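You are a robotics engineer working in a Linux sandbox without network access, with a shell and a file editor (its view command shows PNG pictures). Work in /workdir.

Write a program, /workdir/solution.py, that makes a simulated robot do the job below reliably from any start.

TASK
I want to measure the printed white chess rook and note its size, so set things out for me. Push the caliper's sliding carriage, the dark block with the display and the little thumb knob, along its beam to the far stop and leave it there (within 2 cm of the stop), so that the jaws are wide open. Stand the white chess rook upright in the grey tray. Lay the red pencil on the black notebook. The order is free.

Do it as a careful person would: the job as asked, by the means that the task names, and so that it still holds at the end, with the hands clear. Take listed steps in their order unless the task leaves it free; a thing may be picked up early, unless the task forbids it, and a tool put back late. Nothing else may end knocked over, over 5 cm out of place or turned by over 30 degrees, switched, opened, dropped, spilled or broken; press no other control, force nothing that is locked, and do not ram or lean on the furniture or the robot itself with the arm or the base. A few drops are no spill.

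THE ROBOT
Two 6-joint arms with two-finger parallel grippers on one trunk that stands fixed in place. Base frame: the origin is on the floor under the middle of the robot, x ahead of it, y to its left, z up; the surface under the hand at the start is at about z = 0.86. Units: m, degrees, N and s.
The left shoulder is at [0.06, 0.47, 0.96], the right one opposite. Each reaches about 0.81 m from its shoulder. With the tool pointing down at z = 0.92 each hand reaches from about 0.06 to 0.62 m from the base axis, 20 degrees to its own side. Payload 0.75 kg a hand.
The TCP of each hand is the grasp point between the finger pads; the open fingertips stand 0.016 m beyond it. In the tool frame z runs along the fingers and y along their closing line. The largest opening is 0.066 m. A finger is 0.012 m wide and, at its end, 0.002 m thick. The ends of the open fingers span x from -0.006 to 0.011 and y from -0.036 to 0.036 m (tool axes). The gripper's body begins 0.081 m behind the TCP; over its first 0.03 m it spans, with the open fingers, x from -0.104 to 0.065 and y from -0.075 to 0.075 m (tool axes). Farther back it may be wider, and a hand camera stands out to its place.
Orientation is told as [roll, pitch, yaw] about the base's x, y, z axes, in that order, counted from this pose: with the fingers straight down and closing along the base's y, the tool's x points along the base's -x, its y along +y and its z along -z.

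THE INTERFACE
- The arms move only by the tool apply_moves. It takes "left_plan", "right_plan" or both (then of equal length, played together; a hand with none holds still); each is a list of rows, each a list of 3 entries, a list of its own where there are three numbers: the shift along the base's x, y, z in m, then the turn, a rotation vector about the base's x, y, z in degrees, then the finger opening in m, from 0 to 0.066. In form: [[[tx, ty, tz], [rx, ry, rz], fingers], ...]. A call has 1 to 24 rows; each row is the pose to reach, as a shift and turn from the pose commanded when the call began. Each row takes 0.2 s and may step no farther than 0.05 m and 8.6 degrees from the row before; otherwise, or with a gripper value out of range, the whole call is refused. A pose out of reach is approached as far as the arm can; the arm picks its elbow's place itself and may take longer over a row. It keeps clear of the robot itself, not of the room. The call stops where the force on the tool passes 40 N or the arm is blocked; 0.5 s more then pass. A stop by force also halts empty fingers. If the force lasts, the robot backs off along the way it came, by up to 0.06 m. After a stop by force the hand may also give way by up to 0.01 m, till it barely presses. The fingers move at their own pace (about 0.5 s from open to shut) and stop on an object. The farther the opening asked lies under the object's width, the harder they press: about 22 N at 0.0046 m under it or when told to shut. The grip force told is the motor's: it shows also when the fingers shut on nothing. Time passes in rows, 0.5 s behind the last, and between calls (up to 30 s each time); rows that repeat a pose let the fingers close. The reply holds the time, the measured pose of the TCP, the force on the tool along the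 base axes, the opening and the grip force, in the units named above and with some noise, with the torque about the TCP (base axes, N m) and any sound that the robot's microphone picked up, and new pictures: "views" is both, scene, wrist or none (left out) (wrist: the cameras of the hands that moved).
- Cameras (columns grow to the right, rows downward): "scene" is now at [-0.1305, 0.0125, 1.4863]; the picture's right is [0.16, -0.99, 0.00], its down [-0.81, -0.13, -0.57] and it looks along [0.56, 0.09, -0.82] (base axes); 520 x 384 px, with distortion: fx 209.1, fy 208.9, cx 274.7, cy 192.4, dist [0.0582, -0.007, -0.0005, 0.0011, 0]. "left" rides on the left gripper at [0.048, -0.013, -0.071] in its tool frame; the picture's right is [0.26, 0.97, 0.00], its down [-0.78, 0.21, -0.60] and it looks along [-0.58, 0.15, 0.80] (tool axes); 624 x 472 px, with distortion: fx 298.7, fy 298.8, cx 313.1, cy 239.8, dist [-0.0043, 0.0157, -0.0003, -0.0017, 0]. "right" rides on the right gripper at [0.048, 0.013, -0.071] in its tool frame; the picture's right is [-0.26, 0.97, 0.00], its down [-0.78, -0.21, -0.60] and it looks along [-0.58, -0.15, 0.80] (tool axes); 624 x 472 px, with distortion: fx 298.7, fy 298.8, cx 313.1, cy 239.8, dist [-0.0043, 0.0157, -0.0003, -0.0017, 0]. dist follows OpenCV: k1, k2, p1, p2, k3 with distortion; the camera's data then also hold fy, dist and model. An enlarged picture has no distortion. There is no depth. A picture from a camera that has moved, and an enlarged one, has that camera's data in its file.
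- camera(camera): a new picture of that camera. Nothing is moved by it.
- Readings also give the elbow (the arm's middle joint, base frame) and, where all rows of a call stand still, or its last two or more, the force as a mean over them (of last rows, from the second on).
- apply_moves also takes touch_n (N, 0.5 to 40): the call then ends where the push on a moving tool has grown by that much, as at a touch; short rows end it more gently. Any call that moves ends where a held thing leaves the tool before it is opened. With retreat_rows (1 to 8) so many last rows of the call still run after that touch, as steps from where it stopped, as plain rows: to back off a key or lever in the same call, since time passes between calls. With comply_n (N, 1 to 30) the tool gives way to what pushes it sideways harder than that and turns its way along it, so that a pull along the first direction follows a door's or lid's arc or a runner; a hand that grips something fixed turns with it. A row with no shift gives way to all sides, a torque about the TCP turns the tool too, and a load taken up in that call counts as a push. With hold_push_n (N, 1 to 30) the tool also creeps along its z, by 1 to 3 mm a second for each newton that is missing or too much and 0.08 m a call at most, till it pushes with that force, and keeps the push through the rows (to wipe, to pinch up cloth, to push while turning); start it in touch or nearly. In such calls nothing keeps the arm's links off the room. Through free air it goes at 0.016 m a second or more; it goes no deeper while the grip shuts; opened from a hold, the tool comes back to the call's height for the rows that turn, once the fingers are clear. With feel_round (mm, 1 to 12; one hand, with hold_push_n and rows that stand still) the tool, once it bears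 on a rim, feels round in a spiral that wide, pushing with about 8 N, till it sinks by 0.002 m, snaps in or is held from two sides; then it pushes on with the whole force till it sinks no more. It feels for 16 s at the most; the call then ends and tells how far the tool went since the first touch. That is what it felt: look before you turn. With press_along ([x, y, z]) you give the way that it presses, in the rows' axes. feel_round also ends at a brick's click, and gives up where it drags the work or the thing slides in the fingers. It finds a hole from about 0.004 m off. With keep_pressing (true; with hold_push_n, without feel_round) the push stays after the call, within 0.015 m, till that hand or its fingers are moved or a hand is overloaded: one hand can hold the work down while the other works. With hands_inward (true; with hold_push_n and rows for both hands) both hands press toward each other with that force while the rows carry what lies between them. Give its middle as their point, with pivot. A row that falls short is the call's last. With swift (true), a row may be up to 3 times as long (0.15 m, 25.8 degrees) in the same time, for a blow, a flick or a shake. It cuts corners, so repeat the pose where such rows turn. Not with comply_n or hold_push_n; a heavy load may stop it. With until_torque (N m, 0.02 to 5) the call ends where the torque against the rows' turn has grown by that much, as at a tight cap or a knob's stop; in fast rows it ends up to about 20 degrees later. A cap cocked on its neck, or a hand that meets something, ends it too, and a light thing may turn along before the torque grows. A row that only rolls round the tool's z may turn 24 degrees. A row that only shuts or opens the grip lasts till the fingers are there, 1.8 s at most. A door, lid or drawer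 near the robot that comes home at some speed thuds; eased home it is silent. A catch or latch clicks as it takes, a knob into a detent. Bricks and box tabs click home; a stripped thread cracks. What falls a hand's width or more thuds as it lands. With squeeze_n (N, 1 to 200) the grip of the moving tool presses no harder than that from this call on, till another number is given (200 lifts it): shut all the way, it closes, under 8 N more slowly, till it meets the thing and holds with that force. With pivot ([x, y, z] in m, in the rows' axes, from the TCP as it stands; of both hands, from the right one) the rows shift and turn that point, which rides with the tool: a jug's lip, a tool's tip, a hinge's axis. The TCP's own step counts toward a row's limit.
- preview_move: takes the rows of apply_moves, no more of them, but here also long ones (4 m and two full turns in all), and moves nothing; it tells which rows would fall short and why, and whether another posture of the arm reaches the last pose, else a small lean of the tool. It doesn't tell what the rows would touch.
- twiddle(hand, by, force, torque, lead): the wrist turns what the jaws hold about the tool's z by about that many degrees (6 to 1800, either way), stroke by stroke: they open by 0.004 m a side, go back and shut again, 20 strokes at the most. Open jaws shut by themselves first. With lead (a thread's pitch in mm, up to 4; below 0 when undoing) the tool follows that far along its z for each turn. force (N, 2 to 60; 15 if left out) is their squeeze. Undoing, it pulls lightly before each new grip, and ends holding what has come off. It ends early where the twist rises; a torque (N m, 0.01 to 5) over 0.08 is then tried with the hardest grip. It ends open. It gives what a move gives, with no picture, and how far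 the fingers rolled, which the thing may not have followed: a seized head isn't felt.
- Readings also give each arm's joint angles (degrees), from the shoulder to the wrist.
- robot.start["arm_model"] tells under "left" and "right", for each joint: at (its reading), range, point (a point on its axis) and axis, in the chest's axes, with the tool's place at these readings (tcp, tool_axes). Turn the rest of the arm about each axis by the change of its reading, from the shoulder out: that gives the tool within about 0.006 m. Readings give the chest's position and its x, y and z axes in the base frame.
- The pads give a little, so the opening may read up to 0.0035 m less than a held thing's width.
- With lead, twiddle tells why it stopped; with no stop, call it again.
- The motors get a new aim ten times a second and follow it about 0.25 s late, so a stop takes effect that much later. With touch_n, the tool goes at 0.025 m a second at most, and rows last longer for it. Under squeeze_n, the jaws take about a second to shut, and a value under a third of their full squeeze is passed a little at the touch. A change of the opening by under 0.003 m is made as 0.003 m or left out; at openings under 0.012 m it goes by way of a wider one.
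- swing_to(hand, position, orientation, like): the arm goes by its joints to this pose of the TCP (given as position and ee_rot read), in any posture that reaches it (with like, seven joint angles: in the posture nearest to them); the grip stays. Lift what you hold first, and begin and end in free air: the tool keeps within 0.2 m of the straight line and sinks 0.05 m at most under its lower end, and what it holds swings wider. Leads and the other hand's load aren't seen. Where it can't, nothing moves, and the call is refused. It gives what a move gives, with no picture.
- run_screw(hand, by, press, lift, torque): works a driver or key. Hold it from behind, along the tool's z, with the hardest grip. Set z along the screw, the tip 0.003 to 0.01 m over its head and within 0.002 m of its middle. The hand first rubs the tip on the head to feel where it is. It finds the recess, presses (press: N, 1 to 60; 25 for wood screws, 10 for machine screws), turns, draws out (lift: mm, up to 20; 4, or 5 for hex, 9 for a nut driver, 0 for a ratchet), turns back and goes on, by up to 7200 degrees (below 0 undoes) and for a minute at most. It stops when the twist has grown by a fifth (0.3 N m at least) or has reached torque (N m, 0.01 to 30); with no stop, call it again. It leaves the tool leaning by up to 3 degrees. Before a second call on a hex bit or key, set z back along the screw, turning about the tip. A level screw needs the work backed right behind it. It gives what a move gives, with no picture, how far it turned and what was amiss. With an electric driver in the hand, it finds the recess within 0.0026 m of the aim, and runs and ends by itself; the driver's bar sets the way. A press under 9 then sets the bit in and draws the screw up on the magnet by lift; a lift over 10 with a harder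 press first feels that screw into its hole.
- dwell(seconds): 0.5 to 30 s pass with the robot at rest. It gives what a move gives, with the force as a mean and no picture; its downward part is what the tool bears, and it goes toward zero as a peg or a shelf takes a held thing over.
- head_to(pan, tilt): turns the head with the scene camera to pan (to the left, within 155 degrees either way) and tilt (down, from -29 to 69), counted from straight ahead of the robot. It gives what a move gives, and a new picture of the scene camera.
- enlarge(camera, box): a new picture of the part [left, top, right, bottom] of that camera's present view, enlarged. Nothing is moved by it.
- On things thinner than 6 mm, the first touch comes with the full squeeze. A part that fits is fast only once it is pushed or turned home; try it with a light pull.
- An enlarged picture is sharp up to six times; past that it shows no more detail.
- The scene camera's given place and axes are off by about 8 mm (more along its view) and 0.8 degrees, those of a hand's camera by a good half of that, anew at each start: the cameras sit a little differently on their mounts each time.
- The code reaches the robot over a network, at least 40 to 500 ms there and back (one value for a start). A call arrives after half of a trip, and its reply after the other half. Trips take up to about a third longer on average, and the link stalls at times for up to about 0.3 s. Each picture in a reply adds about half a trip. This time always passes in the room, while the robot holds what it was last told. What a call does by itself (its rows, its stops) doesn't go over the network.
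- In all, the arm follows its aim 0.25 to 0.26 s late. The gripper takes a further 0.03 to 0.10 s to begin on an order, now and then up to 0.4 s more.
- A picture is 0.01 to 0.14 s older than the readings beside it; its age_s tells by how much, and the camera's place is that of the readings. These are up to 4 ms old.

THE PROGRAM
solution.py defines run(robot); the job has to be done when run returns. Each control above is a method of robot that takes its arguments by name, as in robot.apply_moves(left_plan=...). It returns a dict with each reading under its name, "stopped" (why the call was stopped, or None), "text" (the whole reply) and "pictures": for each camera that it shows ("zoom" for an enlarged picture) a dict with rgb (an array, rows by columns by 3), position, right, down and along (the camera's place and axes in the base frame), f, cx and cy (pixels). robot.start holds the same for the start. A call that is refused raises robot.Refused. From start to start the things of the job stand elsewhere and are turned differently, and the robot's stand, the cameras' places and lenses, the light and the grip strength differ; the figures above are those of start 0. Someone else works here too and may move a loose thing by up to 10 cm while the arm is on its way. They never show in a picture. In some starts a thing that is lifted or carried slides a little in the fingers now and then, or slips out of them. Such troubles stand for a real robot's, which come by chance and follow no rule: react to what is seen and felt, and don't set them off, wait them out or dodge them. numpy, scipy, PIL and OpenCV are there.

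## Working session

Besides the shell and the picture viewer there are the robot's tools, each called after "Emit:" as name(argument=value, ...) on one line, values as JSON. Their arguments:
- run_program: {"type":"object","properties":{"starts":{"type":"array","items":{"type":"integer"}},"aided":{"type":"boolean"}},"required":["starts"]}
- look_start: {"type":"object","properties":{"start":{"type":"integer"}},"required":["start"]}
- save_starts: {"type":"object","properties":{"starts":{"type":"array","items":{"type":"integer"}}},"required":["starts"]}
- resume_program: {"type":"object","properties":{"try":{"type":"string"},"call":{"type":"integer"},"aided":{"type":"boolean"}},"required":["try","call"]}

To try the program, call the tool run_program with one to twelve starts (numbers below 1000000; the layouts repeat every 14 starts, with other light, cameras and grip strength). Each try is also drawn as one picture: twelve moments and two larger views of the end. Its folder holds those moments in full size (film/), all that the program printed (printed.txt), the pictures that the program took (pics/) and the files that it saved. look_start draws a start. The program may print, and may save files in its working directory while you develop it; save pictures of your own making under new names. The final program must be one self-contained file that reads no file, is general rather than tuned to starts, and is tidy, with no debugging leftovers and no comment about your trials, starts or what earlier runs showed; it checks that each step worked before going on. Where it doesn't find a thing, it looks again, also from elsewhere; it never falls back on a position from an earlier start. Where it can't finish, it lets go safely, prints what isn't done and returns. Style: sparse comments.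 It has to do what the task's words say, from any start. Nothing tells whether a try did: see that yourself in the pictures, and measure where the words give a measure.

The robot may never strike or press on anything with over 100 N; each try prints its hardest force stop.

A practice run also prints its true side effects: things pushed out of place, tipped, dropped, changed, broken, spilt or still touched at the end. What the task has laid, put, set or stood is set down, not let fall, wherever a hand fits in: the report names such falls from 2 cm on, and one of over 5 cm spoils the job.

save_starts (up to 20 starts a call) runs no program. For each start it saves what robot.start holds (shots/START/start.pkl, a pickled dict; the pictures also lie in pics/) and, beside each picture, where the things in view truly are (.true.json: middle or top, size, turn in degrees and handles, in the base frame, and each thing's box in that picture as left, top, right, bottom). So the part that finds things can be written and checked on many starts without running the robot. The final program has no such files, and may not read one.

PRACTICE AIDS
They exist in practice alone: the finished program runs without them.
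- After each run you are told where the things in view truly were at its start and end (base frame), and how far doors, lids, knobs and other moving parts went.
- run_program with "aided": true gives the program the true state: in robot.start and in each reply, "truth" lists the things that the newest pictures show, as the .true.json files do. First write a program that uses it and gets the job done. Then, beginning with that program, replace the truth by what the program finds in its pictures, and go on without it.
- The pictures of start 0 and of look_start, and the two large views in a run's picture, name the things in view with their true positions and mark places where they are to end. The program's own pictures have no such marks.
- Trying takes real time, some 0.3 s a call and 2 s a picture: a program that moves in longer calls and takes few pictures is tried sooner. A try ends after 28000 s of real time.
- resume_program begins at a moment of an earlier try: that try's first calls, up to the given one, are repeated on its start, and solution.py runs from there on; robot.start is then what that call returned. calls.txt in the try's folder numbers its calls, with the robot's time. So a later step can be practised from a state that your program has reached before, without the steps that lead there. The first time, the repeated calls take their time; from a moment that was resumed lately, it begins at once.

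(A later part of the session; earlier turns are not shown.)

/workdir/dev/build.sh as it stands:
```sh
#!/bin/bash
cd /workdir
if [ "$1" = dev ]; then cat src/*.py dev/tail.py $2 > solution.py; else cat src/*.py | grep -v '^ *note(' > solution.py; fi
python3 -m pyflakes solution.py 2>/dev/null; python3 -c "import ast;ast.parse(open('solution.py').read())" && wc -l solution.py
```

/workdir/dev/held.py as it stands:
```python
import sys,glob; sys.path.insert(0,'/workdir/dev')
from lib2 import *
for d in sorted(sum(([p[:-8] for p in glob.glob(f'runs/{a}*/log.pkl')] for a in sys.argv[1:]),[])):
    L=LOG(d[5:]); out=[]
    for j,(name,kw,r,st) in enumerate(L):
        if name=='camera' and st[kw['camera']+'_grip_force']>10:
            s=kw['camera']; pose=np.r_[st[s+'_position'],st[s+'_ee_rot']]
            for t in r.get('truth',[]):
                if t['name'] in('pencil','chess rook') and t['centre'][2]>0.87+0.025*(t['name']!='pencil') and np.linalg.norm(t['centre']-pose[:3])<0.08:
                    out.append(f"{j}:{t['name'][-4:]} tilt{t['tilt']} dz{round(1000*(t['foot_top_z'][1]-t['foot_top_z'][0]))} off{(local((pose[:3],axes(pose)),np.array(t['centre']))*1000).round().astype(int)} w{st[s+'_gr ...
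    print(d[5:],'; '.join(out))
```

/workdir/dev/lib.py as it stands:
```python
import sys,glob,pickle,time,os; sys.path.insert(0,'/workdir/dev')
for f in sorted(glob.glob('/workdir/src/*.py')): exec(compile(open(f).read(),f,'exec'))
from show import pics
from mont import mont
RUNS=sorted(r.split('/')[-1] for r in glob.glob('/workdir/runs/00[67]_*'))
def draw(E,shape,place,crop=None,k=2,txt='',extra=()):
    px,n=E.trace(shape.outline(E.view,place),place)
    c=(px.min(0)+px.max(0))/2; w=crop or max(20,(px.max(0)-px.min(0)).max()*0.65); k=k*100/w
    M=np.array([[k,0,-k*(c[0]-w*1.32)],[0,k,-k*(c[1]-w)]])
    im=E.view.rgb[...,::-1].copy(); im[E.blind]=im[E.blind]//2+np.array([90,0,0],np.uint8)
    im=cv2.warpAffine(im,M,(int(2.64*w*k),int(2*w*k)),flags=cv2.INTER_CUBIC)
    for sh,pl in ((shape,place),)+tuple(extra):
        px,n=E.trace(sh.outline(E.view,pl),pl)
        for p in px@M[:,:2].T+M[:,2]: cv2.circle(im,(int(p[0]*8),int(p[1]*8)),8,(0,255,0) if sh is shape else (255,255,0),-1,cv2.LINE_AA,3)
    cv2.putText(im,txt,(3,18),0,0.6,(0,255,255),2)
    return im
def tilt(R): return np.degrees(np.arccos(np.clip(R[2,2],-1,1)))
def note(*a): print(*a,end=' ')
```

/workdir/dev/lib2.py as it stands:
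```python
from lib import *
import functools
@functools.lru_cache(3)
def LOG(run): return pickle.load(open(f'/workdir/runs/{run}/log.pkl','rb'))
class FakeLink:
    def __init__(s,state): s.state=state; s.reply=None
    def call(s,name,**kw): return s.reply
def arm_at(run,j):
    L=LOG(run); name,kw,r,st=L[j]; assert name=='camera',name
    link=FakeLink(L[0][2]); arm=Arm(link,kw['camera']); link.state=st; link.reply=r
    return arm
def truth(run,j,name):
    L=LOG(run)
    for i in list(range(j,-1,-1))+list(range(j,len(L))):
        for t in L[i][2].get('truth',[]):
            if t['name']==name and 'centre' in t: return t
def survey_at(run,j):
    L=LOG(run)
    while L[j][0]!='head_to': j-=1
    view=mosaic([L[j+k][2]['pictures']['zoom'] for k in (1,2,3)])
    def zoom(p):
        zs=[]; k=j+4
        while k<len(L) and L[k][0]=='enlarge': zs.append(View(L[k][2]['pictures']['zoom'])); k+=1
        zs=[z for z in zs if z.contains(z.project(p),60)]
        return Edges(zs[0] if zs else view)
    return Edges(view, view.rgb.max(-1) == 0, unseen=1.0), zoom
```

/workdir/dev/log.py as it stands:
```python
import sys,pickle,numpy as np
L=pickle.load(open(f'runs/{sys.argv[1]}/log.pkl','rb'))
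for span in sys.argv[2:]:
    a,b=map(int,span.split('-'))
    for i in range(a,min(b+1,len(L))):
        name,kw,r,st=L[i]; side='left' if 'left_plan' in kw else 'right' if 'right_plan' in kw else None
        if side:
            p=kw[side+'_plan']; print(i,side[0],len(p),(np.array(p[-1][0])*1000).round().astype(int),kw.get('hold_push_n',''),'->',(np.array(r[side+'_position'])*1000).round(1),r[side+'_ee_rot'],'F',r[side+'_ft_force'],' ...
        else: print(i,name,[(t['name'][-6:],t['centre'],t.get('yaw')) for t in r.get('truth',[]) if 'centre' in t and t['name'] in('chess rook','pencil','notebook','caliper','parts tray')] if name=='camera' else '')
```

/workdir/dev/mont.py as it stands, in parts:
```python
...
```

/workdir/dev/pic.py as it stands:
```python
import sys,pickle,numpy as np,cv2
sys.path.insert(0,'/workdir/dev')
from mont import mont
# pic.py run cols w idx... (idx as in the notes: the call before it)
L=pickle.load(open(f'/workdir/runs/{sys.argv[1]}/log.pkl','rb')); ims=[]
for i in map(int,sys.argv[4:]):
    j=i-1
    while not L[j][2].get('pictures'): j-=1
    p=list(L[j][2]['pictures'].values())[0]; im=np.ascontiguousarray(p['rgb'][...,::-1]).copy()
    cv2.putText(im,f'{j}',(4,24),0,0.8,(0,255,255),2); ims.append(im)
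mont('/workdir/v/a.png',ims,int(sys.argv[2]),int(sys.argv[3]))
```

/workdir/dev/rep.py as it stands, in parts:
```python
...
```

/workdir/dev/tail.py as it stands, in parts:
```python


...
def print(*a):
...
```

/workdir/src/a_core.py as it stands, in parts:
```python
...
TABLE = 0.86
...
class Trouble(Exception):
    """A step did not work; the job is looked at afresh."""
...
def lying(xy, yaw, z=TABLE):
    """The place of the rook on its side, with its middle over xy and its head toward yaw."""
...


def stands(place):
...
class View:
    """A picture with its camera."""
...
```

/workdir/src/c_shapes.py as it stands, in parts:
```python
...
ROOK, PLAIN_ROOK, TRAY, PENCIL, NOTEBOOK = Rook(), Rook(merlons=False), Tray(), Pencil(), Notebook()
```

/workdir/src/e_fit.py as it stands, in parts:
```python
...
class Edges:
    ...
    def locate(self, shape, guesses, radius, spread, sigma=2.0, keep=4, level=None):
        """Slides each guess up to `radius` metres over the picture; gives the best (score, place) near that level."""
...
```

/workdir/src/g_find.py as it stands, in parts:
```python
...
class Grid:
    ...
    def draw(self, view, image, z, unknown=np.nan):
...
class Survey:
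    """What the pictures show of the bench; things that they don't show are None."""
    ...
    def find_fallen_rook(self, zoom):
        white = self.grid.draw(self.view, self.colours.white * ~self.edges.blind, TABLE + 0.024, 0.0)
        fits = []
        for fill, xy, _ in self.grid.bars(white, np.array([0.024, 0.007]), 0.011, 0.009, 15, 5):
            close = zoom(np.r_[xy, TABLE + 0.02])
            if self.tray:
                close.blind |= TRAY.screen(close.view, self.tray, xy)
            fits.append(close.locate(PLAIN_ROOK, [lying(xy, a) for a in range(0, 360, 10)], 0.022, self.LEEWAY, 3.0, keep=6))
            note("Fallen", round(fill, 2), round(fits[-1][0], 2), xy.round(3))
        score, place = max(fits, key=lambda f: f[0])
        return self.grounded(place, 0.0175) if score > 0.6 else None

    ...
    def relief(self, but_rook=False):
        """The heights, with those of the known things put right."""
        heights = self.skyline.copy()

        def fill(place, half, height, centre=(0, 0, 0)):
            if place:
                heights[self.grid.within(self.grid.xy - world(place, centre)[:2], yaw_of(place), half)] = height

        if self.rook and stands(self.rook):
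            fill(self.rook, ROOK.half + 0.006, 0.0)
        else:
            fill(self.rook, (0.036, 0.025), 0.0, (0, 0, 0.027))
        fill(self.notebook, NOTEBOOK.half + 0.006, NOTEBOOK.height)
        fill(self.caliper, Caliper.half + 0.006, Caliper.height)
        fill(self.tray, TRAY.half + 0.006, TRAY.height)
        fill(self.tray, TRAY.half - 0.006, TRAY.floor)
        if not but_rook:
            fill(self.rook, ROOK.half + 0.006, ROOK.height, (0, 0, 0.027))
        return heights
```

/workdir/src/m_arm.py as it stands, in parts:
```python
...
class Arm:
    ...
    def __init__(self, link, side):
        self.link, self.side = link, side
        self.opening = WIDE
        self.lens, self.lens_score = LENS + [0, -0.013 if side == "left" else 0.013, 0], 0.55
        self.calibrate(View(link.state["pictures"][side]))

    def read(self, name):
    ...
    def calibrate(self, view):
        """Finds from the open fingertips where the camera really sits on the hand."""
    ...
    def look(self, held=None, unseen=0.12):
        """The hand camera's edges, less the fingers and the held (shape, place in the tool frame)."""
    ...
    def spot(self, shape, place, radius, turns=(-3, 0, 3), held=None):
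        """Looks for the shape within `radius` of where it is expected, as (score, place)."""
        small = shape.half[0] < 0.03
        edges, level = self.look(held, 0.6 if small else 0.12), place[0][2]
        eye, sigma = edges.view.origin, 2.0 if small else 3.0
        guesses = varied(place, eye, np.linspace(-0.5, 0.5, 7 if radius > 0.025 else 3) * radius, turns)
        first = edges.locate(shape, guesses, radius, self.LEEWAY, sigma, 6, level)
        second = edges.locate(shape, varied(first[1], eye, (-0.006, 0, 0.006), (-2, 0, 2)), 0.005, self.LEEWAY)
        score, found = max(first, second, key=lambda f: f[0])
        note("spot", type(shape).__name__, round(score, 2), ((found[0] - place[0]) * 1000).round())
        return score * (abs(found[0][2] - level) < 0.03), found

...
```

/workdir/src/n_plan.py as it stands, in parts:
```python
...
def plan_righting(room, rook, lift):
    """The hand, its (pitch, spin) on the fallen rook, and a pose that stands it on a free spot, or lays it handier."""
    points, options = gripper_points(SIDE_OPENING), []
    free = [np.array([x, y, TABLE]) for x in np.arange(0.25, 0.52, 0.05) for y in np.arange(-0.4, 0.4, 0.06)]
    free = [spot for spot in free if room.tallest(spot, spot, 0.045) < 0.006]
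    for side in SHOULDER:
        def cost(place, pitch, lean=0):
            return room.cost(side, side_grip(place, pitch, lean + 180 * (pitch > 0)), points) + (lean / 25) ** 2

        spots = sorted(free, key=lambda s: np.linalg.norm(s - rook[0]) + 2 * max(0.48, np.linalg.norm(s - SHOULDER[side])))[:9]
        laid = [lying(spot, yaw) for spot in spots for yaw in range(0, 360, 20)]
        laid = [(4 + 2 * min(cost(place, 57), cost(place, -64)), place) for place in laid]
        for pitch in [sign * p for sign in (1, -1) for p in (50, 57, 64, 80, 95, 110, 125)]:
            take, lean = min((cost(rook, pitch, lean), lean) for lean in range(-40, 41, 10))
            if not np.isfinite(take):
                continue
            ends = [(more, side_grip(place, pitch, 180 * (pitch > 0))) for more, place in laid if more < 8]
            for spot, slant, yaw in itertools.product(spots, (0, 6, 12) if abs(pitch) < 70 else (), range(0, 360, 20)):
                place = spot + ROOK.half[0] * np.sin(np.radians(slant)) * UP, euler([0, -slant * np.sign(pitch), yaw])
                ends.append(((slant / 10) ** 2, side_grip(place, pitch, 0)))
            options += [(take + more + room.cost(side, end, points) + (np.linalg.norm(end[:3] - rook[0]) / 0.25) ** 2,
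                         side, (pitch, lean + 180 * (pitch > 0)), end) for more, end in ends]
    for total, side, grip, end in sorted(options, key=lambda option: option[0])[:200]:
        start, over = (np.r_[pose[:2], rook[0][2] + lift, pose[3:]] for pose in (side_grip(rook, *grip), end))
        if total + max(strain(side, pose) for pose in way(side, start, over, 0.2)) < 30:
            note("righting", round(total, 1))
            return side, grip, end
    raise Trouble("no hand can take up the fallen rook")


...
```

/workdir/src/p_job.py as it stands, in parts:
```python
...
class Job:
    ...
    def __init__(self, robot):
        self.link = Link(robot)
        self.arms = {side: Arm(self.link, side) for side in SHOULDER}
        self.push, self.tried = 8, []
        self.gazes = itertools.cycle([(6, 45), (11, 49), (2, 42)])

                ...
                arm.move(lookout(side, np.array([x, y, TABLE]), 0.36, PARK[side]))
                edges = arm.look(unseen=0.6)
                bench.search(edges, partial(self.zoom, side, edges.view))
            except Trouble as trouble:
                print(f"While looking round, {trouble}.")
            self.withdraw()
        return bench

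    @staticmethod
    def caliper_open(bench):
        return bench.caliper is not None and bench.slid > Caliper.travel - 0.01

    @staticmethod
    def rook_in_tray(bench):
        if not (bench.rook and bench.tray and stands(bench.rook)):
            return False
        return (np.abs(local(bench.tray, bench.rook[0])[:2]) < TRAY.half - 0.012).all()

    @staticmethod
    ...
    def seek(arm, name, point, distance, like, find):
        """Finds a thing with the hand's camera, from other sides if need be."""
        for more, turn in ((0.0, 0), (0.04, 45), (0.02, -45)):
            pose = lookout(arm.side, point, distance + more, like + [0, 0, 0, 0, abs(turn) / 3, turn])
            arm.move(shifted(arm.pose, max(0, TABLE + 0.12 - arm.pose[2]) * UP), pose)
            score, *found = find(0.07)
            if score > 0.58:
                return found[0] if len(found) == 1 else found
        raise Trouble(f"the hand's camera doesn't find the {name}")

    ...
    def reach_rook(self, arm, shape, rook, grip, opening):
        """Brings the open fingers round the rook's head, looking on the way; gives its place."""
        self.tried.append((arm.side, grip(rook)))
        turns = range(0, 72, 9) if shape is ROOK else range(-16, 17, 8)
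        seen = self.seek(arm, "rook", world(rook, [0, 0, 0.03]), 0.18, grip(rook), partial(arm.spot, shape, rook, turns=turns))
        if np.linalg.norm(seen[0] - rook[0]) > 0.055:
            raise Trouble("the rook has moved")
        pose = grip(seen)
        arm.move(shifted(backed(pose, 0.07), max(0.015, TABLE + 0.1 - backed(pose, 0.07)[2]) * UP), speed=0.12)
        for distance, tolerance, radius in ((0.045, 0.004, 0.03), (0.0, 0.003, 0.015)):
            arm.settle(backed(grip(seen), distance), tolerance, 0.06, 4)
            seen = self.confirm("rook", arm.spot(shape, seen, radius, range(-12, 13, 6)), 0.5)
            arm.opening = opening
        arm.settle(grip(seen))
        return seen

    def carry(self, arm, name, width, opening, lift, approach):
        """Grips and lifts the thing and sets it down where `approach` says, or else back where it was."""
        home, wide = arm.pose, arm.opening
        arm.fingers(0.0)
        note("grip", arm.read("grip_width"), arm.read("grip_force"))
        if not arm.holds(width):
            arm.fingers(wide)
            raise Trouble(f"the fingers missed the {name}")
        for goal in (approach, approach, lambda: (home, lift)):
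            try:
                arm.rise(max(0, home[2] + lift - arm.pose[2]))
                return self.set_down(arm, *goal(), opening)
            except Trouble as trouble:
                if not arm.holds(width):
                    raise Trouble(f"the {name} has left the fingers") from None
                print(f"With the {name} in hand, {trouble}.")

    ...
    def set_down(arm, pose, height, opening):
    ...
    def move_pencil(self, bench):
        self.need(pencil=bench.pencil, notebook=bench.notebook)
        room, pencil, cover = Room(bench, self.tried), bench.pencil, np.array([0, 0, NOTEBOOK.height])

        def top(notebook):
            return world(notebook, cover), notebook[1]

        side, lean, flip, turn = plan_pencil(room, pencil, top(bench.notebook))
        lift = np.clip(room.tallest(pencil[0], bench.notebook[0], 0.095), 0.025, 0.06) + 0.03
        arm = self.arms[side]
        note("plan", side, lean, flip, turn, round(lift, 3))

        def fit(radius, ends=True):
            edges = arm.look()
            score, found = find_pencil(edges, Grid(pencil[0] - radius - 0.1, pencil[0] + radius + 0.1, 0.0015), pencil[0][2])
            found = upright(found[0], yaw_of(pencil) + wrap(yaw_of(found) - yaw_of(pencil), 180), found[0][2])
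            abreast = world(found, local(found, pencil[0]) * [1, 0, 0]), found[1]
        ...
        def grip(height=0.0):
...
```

Emit:
run_program(starts=[3,5,6], aided=true)

```text
start 3: the program ran to its end; ended at 233 s after 107 calls; force stops 0; side effects: none; picture: runs/012_start3/film.png
truly, at the start (base frame, m): caliper slider middle [0.323, -0.209, 0.868], slid to 0.0 (shut 0.0, open 0.12); chess rook middle [0.441, 0.013, 0.884], turned -116.0 degrees; parts tray top [0.502, 0.135, 0.864], turned 109.0 degrees; pencil middle [0.248, 0.061, 0.864], turned -105.0 degrees; notebook middle [0.358, 0.422, 0.866], turned -4.0 degrees; caliper middle [0.34, -0.145, 0.862], turned 90.0 degrees; parts tray middle [0.502, 0.135, 0.874], turned 109.0 degrees; corner bracket middle [0.515, -0.13, 0.88], turned 106.0 degrees; soldering iron middle [0.591, 0.25, 0.899], turned -90.0 degrees; kit cup middle [0.545, 0.42, 0.888], turned 90.0 degrees; soldering iron rest middle [0.625, 0.25, 0.883], turned -90.0 degrees; chess pawn middle [0.565, -0.085, 0.882], turned -55.0 degrees; bearing drawer middle [0.394, -0.055, 0.715], slid to 0.0 (shut 0.0, open 0.336); tinned lamp board middle [0.565, -0.2, 0.866], turned -86.0 degrees; nut cup middle [0.545, 0.53, 0.89], turned 90.0 degrees; hand tool drawer middle [0.394, 0.435, 0.715], slid to 0.0 (shut 0.0, open 0.336)
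truly, at the end (base frame, m): caliper slider middle [0.323, -0.209, 0.868], slid to 0.0 (shut 0.0, open 0.12); chess rook middle [0.503, 0.131, 0.888], turned 158.0 degrees; parts tray top [0.502, 0.135, 0.864], turned 109.0 degrees; pencil middle [0.248, 0.061, 0.864], turned -105.0 degrees; notebook middle [0.358, 0.422, 0.866], turned -4.0 degrees; mug middle [0.35, -0.632, 0.907], turned 90.0 degrees
truly, parts that move: caliper slider slides from 0 (shut) to 120 (open) mm: 0 at the start, 0 to 0 on the way, 0 at the end; bearing drawer slides from 0 (shut) to 336 (open) mm: 0 at the start, 0 to 0 on the way, 0 at the end; hand tool drawer slides from 0 (shut) to 336 (open) mm: 0 at the start, 0 to 0 on the way, 0 at the end; soldering station power switch turns from 0 (shut) to 44 (open) degrees: -0 at the start, -0 to -0 on the way, -0 at the end; soldering station heat dial turns from 0 (shut) to 120 (open) degrees: 0 at the start, 0 to 0 on the way, 0 at the end
Looking again: practice drop.
All done.

start 5: the program ran to its end; ended at 239 s after 107 calls; force stops 0; side effects: none; picture: runs/012_start5/film.png
truly, at the start (base frame, m): caliper slider middle [0.323, -0.209, 0.868], slid to 0.0 (shut 0.0, open 0.12); chess rook middle [0.407, -0.031, 0.884], turned -48.0 degrees; parts tray top [0.582, 0.075, 0.864], turned -99.0 degrees; pencil middle [0.423, 0.145, 0.864], turned -63.0 degrees; notebook middle [0.379, 0.492, 0.866], turned 176.0 degrees; caliper middle [0.34, -0.145, 0.862], turned 90.0 degrees; corner bracket middle [0.515, -0.13, 0.88], turned 106.0 degrees; kit cup middle [0.545, 0.42, 0.888], turned 90.0 degrees; soldering iron middle [0.591, 0.25, 0.899], turned -90.0 degrees; chess pawn middle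 [0.565, -0.085, 0.882], turned -55.0 degrees; soldering iron rest middle [0.625, 0.25, 0.883], turned -90.0 degrees; parts tray middle [0.582, 0.075, 0.874], turned -99.0 degrees; bearing drawer middle [0.394, -0.055, 0.715], slid to 0.0 (shut 0.0, open 0.336); tinned lamp board middle [0.565, -0.2, 0.866], turned -86.0 degrees; nut cup middle [0.545, 0.53, 0.89], turned 90.0 degrees; hand tool drawer middle [0.394, 0.435, 0.715], slid to 0.0 (shut 0.0, open 0.336)
truly, at the end (base frame, m): caliper slider middle [0.323, -0.209, 0.868], slid to 0.0 (shut 0.0, open 0.12); chess rook middle [0.586, 0.073, 0.888], turned 4.0 degrees; parts tray top [0.582, 0.075, 0.864], turned -99.0 degrees; pencil middle [0.423, 0.145, 0.864], turned -63.0 degrees; notebook middle [0.379, 0.492, 0.866], turned 176.0 degrees; mug middle [0.35, -0.632, 0.907], turned 90.0 degrees
truly, parts that move: caliper slider slides from 0 (shut) to 120 (open) mm: 0 at the start, 0 to 0 on the way, 0 at the end; bearing drawer slides from 0 (shut) to 336 (open) mm: 0 at the start, 0 to 0 on the way, 0 at the end; hand tool drawer slides from 0 (shut) to 336 (open) mm: 0 at the start, 0 to 0 on the way, 0 at the end; soldering station power switch turns from 0 (shut) to 44 (open) degrees: -0 at the start, -0 to -0 on the way, -0 at the end; soldering station heat dial turns from 0 (shut) to 120 (open) degrees: 0 at the start, 0 to 0 on the way, 0 at the end; reflow plate power switch turns from 0 (shut) to 44 (open) degrees: -0 at the start, -0 to -0 on the way, -0 at the end
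Looking again: practice drop.
All done.

start 6: the program ran to its end; ended at 355 s after 168 calls; force stops 0; side effects: none; picture: runs/012_start6/film.png
truly, at the start (base frame, m): caliper slider middle [0.323, -0.159, 0.868], slid to 0.0 (shut 0.0, open 0.12); chess rook middle [0.434, -0.019, 0.884], turned -172.0 degrees; parts tray top [0.46, 0.059, 0.864], turned 0.0 degrees; pencil middle [0.39, 0.168, 0.864], turned -16.0 degrees; notebook middle [0.332, 0.362, 0.866], turned -66.0 degrees; caliper middle [0.34, -0.095, 0.862], turned 90.0 degrees; parts tray middle [0.46, 0.059, 0.874], turned 0.0 degrees; corner bracket middle [0.515, -0.08, 0.88], turned 106.0 degrees; chess pawn middle [0.565, -0.035, 0.882], turned -55.0 degrees; tinned lamp board middle [0.565, -0.15, 0.866], turned -86.0 degrees; bearing drawer middle [0.394, -0.005, 0.715], slid to 0.0 (shut 0.0, open 0.336); soldering iron middle [0.591, 0.3, 0.899], turned -90.0 degrees; pasted sensor board middle [0.565, -0.25, 0.866], turned -96.0 degrees; soldering iron rest middle [0.625, 0.3, 0.883], turned -90.0 degrees; kit cup middle [0.545, 0.47, 0.888], turned 90.0 degrees
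truly, at the end (base frame, m): caliper slider middle [0.323, -0.159, 0.868], slid to 0.0 (shut 0.0, open 0.12); chess rook middle [0.46, 0.06, 0.888], turned 125.0 degrees; parts tray top [0.46, 0.059, 0.864], turned 0.0 degrees; pencil middle [0.39, 0.168, 0.864], turned -16.0 degrees; notebook middle [0.332, 0.362, 0.866], turned -66.0 degrees; mug middle [0.35, -0.582, 0.907], turned 90.0 degrees
truly, parts that move: caliper slider slides from 0 (shut) to 120 (open) mm: 0 at the start, 0 to 0 on the way, 0 at the end; bearing drawer slides from 0 (shut) to 336 (open) mm: 0 at the start, 0 to 0 on the way, 0 at the end; soldering station power switch turns from 0 (shut) to 44 (open) degrees: -0 at the start, -0 to -0 on the way, -0 at the end; soldering station heat dial turns from 0 (shut) to 120 (open) degrees: 0 at the start, 0 to 0 on the way, 0 at the end; reflow plate power switch turns from 0 (shut) to 44 (open) degrees: -0 at the start, -0 to -0 on the way, -0 at the end; pulley drawer slides from 0 (shut) to 336 (open) mm: 0 at the start, 0 to 0 on the way, 0 at the end
Looking again: the rook is no longer where it was.
Looking again: practice drop.
All done.
```

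```bash
cd /workdir && python3 dev/rep.py 012 'Fallen|righting|plan|spot Rook|grip|release|\] Rook' | sed 's/\[[0-9]*\] //g' | cut -c1-1500; python3 dev/held.py 012
```

```text
runs/012_start3 Rook 0.45 0.42;Rook 0.44 0.78;plan left [-20 -31] -38.0 0.058;spot Rook 0.73 [-1 7 -0];spot Rook 0.78 [1 -1 1];spot Rook 0.81 [1 1 1];Rook 0.44 0.44;Rook 0.32 0.33;Rook 0.31 0.28;Rook 0.3 0.27;Fallen 0.94 0.72 [0.415 0.02 ];Fallen 0.9 0.49 [0.322 -0.238];Fallen 0.7 0.48 [0.646 0.47 ];Fallen 0.64 0.37 [0.568 0.467];Fallen 0.63 0.54 [0.778 -0.019];righting 1.6;plan left (-64, 0) [4.200e-01 5.000e-02 8.800e-01 -1.000e-02 3.109e+01 8.465e+01] [3.4e-01 2.0e-02 9.1e-01 -0.0e+00 -6.4e+01 2.0e+01];spot Rook 0.72 [-0 7 0];spot Rook 0.71 [9 -0 8];spot Rook 0.81 [0 1 -1];grip 0.0242 33.5;release 0.0242;Rook 0.41 0.76;plan left [-20 -38] -38.0 0.058;spot Rook 0.77 [-2 7 2];spot Rook 0.74 [0 -1 -1];spot Rook 0.78 [2 0 1];grip 0.0229 32.9;release 0.0229;Rook 0.59 0.87
runs/012_start5 Rook 0.45 0.42;Rook 0.43 0.75;plan left [-35 -35] -37.0 0.058;spot Rook 0.84 [-10 1 5];spot Rook 0.82 [-1 -2 0];spot Rook 0.81 [-2 0 -1];Rook 0.47 0.43;Rook 0.33 0.29;Rook 0.32 0.37;Rook 0.31 0.27;Fallen 0.92 0.69 [0.37 -0.121];Fallen 0.9 0.5 [0.34 -0.235];Fallen 0.72 0.52 [0.652 0.476];Fallen 0.66 0.38 [0.574 0.47 ];Fallen 0.54 0.21 [0.364 0.428];righting 1.8;plan right (-64, -10) [0.36 -0.15 0.88 -11.6 30.79 -118.06] [3.9e-01 -4.0e-02 9.1e-01 0.0e+00 -6.4e+01 -2.0e+01];spot Rook 0.82 [-13 20 5];spot Rook 0.87 [9 -14 6];spot Rook 0.84 [-1 -2 -1];grip 0.0241 28.2;release 0.0239;Rook 0.46 0.42;Rook 0.45 0.77;plan left [-40 -15] -37.0 0.058;spot Rook 0.79 [-8 1 7];spot Rook 0.79 [-3 -3 -0];spot Rook 0.78 [-3 1 -2];grip 0.0239 28.5;release 0.0239;Rook 0.57 0.81
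runs/012_start6 Rook 0.49 0.78;plan left [-25 -43] -46.0 0.054;spot Rook 0.77 [2 -1 1];spot Rook 0.13 [22 14 9];Rook 0.48 0.81;plan left [-25 -51] -46.0 0.05;spot Rook 0.83 [1 -2 1];spot Rook 0.85 [-0 -1 1];spot Rook 0.88 [1 1 0];Rook 0.36 0.3;Rook 0.36 0.33;Rook 0.35 0.31;Rook 0.31 0.28;Fallen 0.86 0.67 [0.451 -0.061];Fallen 0.8 0.51 [0.328 -0.178];Fallen 0.78 0.39 [0.55 0.518];Fallen 0.77 0.56 [0.625 0.521];Fallen 0.61 0.18 [0.355 0.362];righting 4.5;plan right (-110, 0) [0.47 -0.06 0.88 0 -14.56 1.8 ] [0.26 -0.08 0.88 0 -14.7 60 ];spot Rook 0.7 [3 -3 0];spot Rook 0.73 [-0 1 -0];spot Rook 0.74 [0 -0 0];grip 0.0245 33.2;release 0.0245;Rook 0.39 0.34;Rook 0.39 0.36;Rook 0.37 0.36;Rook 0.34 0.3;Fallen 0.96 0.79 [0.241 -0.088];Fallen 0.88 0.5 [0.325 -0.181];Fallen 0.79 0.39 [0.55 0.518];Fallen 0.75 0.51 [0.622 0.524];Fallen 0.6 0.22 [0.355 0.362];righting 1.0;plan right (-64, 0) [2.500e-01 -7.000e-02 8.800e-01 1.000e-02 3.131e+01 5.693e+01] [0.25 -0.21 0.91 0 -64 -60 ];spot Rook 0.77 [-1 -4 -1];spot Rook 0.8 [1 1 -1];spot Rook 0.81 [0 0 1];grip 0.0239 33.2;release 0.0239;Rook 0.58 0.81;plan right [-35 33] 54.0 0.05;spot Rook 0.8 [-1 -5 -0];spot Rook 0.78 [-3 0 -1];spot Rook 0.76 [-1 -1 1];grip 0.0238 33.4;release 0.0238;Rook 0.53 0.84
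012_start3 92:rook tilt1 dz49 off[ 9 -1 20] w0.0229
012_start5 92:rook tilt2 dz50 off[16  5 20] w0.0239
012_start6 153:rook tilt2 dz49 off[12  0 18] w0.0238
```

```bash
cd /workdir && python3 - <<'E'
s=open('/workdir/src/m_arm.py').read()
s=s.replace('''        self.calibrate(View(link.state["pictures"][side]))
''','''        self.look()
''')
open('/workdir/src/m_arm.py','w').write(s)
s=open('/workdir/src/n_plan.py').read()
s=s.replace("np.arange(0.25, 0.52, 0.05)","np.arange(0.29, 0.52, 0.045)")
open('/workdir/src/n_plan.py','w').write(s)
s=open('/workdir/dev/lib2.py').read()
s=s.replace("link=FakeLink(L[0][2]); arm=Arm(link,kw['camera'])","link=FakeLink(L[0][2]); link.reply=L[0][2]; arm=Arm(link,kw['camera'])")
open('/workdir/dev/lib2.py','w').write(s)
E
echo 'Job.TRIES = 4' > dev/few.py; dev/build.sh dev dev/few.py; grep head_to runs/010_start2/calls.txt | head -5
```

```text
1378 solution.py
5 13.9 s head_to
49 88.2 s head_to
89 165.2 s head_to
133 239.0 s head_to
141 253.3 s head_to
```

Emit:
resume_program(try="010_start2", call=133, aided=true)

```text
start 2: the program ran to its end; ended at 523 s after 155 calls; force stops 0; side effects: none; picture: runs/013_start2/film.png
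truly, at the start (base frame, m): caliper slider middle [0.373, -0.259, 0.868], slid to 0.0 (shut 0.0, open 0.12); chess rook middle [0.519, -0.071, 0.884], turned -147.0 degrees; parts tray top [0.636, 0.074, 0.864], turned 158.0 degrees; pencil middle [0.429, 0.05, 0.864], turned 76.0 degrees; notebook middle [0.408, 0.282, 0.866], turned 114.0 degrees; caliper middle [0.39, -0.195, 0.862], turned 90.0 degrees; corner bracket middle [0.565, -0.18, 0.88], turned 106.0 degrees; chess pawn middle [0.615, -0.135, 0.882], turned -55.0 degrees; tinned lamp board middle [0.615, -0.25, 0.866], turned -86.0 degrees; bearing drawer middle [0.444, -0.105, 0.715], slid to 0.0 (shut 0.0, open 0.336); pasted sensor board middle [0.615, -0.35, 0.866], turned -96.0 degrees; parts tray middle [0.636, 0.074, 0.874], turned 158.0 degrees
truly, at the end (base frame, m): caliper slider middle [0.372, -0.134, 0.868], slid to 0.12 (shut 0.0, open 0.12); chess rook middle [0.641, 0.075, 0.888], turned -25.0 degrees; parts tray top [0.639, 0.08, 0.864], turned 158.0 degrees; pencil middle [0.392, 0.274, 0.877], turned 177.0 degrees; notebook middle [0.408, 0.279, 0.866], turned 114.0 degrees; mug middle [0.4, -0.682, 0.907], turned 90.0 degrees
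truly, parts that move: caliper slider slides from 0 (shut) to 120 (open) mm: 0 at the start, 0 to 120 on the way, 120 at the end; bearing drawer slides from 0 (shut) to 336 (open) mm: 0 at the start, 0 to 0 on the way, 0 at the end; reflow plate power switch turns from 0 (shut) to 44 (open) degrees: -0 at the start, -0 to -0 on the way, -0 at the end; pulley drawer slides from 0 (shut) to 336 (open) mm: 0 at the start, 0 to 0 on the way, 0 at the end; nozzle drawer slides from 0 (shut) to 336 (open) mm: 0 at the start, 0 to 0 on the way, 0 at the end; soldering station heat dial turns from 0 (shut) to 120 (open) degrees: 0 at the start, 0 to 0 on the way, 0 at the end; soldering station power switch turns from 0 (shut) to 44 (open) degrees: -0 at the start, -0 to -0 on the way, -0 at the end; fume extractor power switch turns from 0 (shut) to 44 (open) degrees: -0 at the start, -0 to -0 on the way, -0 at the end
Looking again: the rook has moved.
All done.
```

```bash
cd /workdir && python3 dev/rep.py 013 'Fallen|righting|plan|spot Rook|grip|release|PRINT' | cut -c1-1500; python3 - <<'E'
import sys; sys.path.insert(0,'/workdir/dev')
from lib2 import *
L=LOG('013_start2'); print([ (i,l[0][0]) for i,l in enumerate(L) if l[0] in('camera','head_to')])
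E
```

```text
runs/013_start2 [12] Fallen 0.99 0.38 [0.379 -0.286];[13] Fallen 0.88 0.79 [0.667 0.065];[14] Fallen 0.77 0.52 [0.691 0.44 ];[15] Fallen 0.64 0.39 [0.616 0.431];[16] Fallen 0.6 0.44 [0.58 0.071];[16] righting 12.9;[16] plan left (80, 140) [6.6000e-01 8.0000e-02 8.8000e-01 4.1040e+01 -1.2770e+01 -1.1581e+02] [3.90e-01 1.00e-01 8.80e-01 0.00e+00 -1.53e+01 -1.20e+02];[19] spot Rook 0.8 [0 6 18];[23] spot Rook 0.82 [2 5 -7];[27] spot Rook 0.76 [6 5 -0];[34] grip 0.0241 25.3;[45] release 0.0241;[59] Fallen 1.0 0.4 [0.379 -0.286];[60] Fallen 0.96 0.72 [0.385 0.086];[61] Fallen 0.89 0.33 [0.604 0.071];[62] Fallen 0.76 0.54 [0.694 0.44 ];[63] Fallen 0.61 0.4 [0.619 0.431];[63] righting 1.1;[63] plan left (50, 190) [4.0000e-01 1.0000e-01 8.8000e-01 -1.3980e+01 -4.4340e+01 -1.0925e+02] [0.34 0.08 0.91 -0 50 20 ];[65] spot Rook 0.74 [6 2 19];[69] spot Rook 0.73 [6 -12 3];[74] spot Rook 0.64 [-1 4 -4];[77] grip 0.0248 24.7;[88] release 0.0248;[98] plan left [-45 36] -34.0 0.054;[102] spot Rook 0.58 [-33 -56 -16];[104] spot Rook 0.27 [71 -14 7];[106] spot Rook 0.65 [-37 -62 0];[106] PRINT Looking again: the rook has moved.;[114] plan left [-45 -151] -24.0 0.054;[119] spot Rook 0.75 [-0 -8 21];[124] spot Rook 0.83 [4 3 -0];[127] spot Rook 0.84 [3 2 -3];[132] grip 0.0238 24.5;[146] release 0.0234;[156] PRINT All done.
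[(1, 'c'), (2, 'c'), (3, 'h'), (18, 'c'), (22, 'c'), (26, 'c'), (50, 'h'), (64, 'c'), (68, 'c'), (73, 'c'), (92, 'h'), (99, 'c'), (101, 'c'), (103, 'c'), (105, 'c'), (108, 'h'), (115, 'c'), (118, 'c'), (123, 'c'), (126, 'c'), (138, 'c'), (150, 'h')]
```

```bash
cd /workdir && python3 dev/log.py 013_start2 86-105 | sed "s/('pencil.*//" | cut -c1-150; python3 - <<'E'
import sys; sys.path.insert(0,'/workdir/dev')
from lib2 import *
print([truth('013_start2',j,'chess rook')['centre'] for j in (92,96,99,108)])
E
python3 dev/pic.py 013_start2 4 390 97 100 102 106
```

```text
86 l 2 [ 0 -1 -8]  -> [342.6  83.7 921.8] [-0.6, 49.9, 19.2] F [-19.1, 16.3, 2.4] g 0.0248 25.3 
87 l 6 [0 0 0] 3 -> [342.6  83.5 921.8] [-0.8, 50.0, 19.0] F [-7.6, 8.1, 7.9] g 0.0248 25.0 
88 l 1 [0 0 5]  -> [342.7  83.5 921.8] [-0.7, 50.0, 19.2] F [-16.9, 14.4, 1.3] g 0.0248 24.3 
89 l 4 [0 0 0]  -> [342.8  83.3 921.1] [-0.6, 50.0, 19.3] F [-4.7, 5.1, 3.6] g 0.0437 0.0 
90 l 9 [ 2 41 79]  -> [344.9 122.5 983.1] [2.5, 51.3, 21.7] F [21.9, -16.6, 0.6] g 0.0437 0.0 
91 l 20 [-145  478  167]  -> [ 198.   601.  1168.2] [-2.1, -0.9, -1.7] F [-4.2, -7.1, -9.8] g 0.0658 0.0 
92 head_to 
93 enlarge 
94 enlarge 
95 enlarge 
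96 enlarge 
97 enlarge 
98 l 23 [ 341 -453 -201]  -> [537.1 149.2 960.4] [0.5, -34.4, -33.8] F [-17.0, 11.2, -2.7] g 0.0658 0.1 
99 camera [('s rook', [0.339, 0.086, 0.884], -152.0), 
100 l 19 [-259  -85    8]  -> [280.5  65.1 972.5] [1.1, -31.0, 19.5] F [-4.9, 18.6, -4.0] g 0.0658 0.0 
101 camera [('s rook', [0.312, 0.016, 0.884], -154.0), 
102 l 7 [-12 -27  30]  -> [ 267.9   36.2 1001.5] [0.3, -25.5, 35.2] F [-5.6, 22.1, -7.2] g 0.0658 0.1 
103 camera [('s rook', [0.312, 0.016, 0.884], -154.0), 
104 l 19 [  6  77 -14]  -> [274.9 110.9 980.3] [0.4, -23.1, -24.2] F [6.3, -16.4, 1.5] g 0.0658 0.1 
105 camera [('s rook', [0.312, 0.016, 0.884], -154.0), 
[[0.339, 0.086, 0.884], [0.339, 0.086, 0.884], [0.339, 0.086, 0.884], [0.312, 0.016, 0.884]]
```

View /workdir/v/a.png

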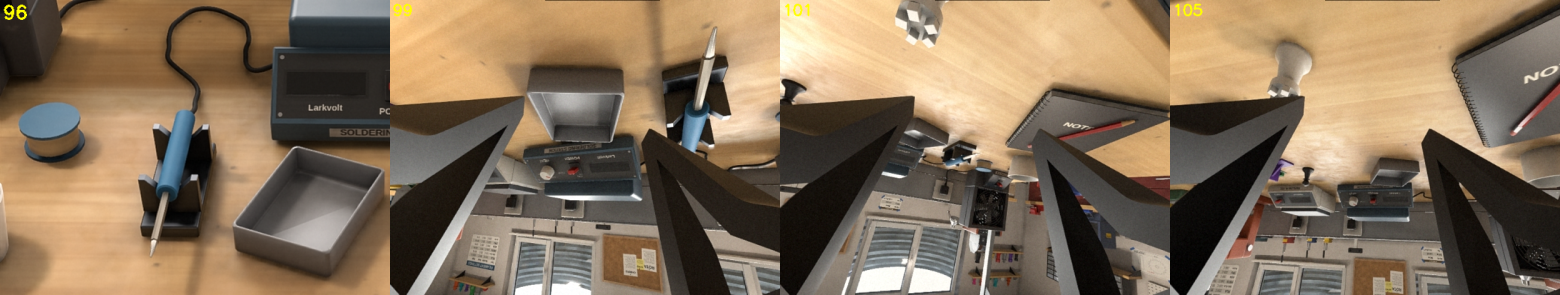

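```bash
cd /workdir && python3 - <<'E'
s=open('/workdir/src/g_find.py').read()
s=s.replace('''            fits.append(close.locate(PLAIN_ROOK, [lying(xy, a) for a in range(0, 360, 10)], 0.022, self.LEEWAY, 3.0, keep=6))
            note("Fallen", round(fill, 2), round(fits[-1][0], 2), xy.round(3))
''','''            score, place = close.locate(PLAIN_ROOK, [lying(xy, a) for a in range(0, 360, 10)], 0.022, self.LEEWAY, 3.0, 6)
            note("Fallen", round(fill, 2), round(score, 2), xy.round(3))
            fits.append((score + 0.3 * fill, place))
''').replace("0.0175) if score > 0.6 else None","0.0175) if score > 0.84 else None")
s=s.replace("fill(self.notebook, NOTEBOOK.half + 0.006,","fill(self.notebook, NOTEBOOK.half + 0.015,").replace("fill(self.tray, TRAY.half + 0.006, TRAY.height)","fill(self.tray, TRAY.half + 0.012, 0.0)\n        fill(self.tray, TRAY.half + 0.003, TRAY.height)")
open('/workdir/src/g_find.py','w').write(s)
s=open('/workdir/src/m_arm.py').read()
s=s.replace("abs(found[0][2] - level) < 0.03","abs(found[0][2] - level) < 0.04")
open('/workdir/src/m_arm.py','w').write(s)
s=open('/workdir/src/p_job.py').read()
s=s.replace("score, *found = find(0.07)","score, *found = find(0.07 + more)")
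s=s.replace('''        self.tried.append((arm.side, grip(rook)))
        turns''','''        again = any(np.linalg.norm(old[:3] - grip(rook)[:3]) < 0.02 for _, old in self.tried)
        self.tried.append((arm.side, grip(rook)))
        turns''').replace("if np.linalg.norm(seen[0] - rook[0]) > 0.055:","if np.linalg.norm((seen[0] - rook[0])[:2]) > 0.05 and not again:")
s=s.replace("0.095), 0.025, 0.06) + 0.03","0.095), 0.02, 0.06) + 0.028")
s=s.replace("self.push, self.tried = 8, []","self.push, self.tried, self.dropped = 8, [], set()")
s=s.replace('''                return self.set_down(arm, *goal(), opening)
''','''                self.set_down(arm, *goal(), opening)
                return self.dropped.discard(name)
''').replace('''                    raise Trouble(f"the {name} has left''','''                    self.dropped.add(name)
                    raise Trouble(f"the {name} has left''')
s=s.replace('''    @staticmethod
    def rook_in_tray(bench):
        if not (bench.rook and bench.tray and stands(bench.rook)):''','''    def rook_in_tray(self, bench):
        if "rook" in self.dropped or not (bench.rook and bench.tray and stands(bench.rook)):''')
s=s.replace('''    @staticmethod
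    def pencil_on_notebook(bench):
        if not (bench.pencil and bench.notebook):''','''    def pencil_on_notebook(self, bench):
        if "pencil" in self.dropped or not (bench.pencil and bench.notebook):''')
open('/workdir/src/p_job.py','w').write(s)
E
cat > dev/t24.py <<'E'
from lib2 import *
import lib; lib.note=lambda *a:None
rows=[]
for run in ('011_start29','011_start33','011_start38','011_start2'):
    S=Survey(*survey_at(run,55)); g=S.grid; v=S.view
    rows.append(np.hstack([np.dstack([g.draw(v,v.rgb[...,k],TABLE,0) for k in (2,1,0)]),cv2.applyColorMap((S.relief(True)*2550).astype(np.uint8),cv2.COLORMAP_TURBO)])[::-1,::-1].astype(np.uint8))
cv2.imwrite('v/a.png',np.vstack([np.hstack(rows[:2]),np.hstack(rows[2:])]))
E
python3 dev/t24.py
```

```text
(no output)
```

```bash
cd /workdir && ls && wc -l src/*.py && cat dev/build.sh
```

```text
dev
layouts.txt
pics
runs
shots
solution.py
src
start0
v
  173 src/a_core.py
  179 src/c_shapes.py
  122 src/e_fit.py
  264 src/g_find.py
  157 src/m_arm.py
  153 src/n_plan.py
  311 src/p_job.py
 1359 total
#!/bin/bash
cd /workdir
if [ "$1" = dev ]; then cat src/*.py dev/tail.py $2 > solution.py; else cat src/*.py | grep -v '^ *note(' > solution.py; fi
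python3 -m pyflakes solution.py 2>/dev/null; python3 -c "import ast;ast.parse(open('solution.py').read())" && wc -l solution.py
```

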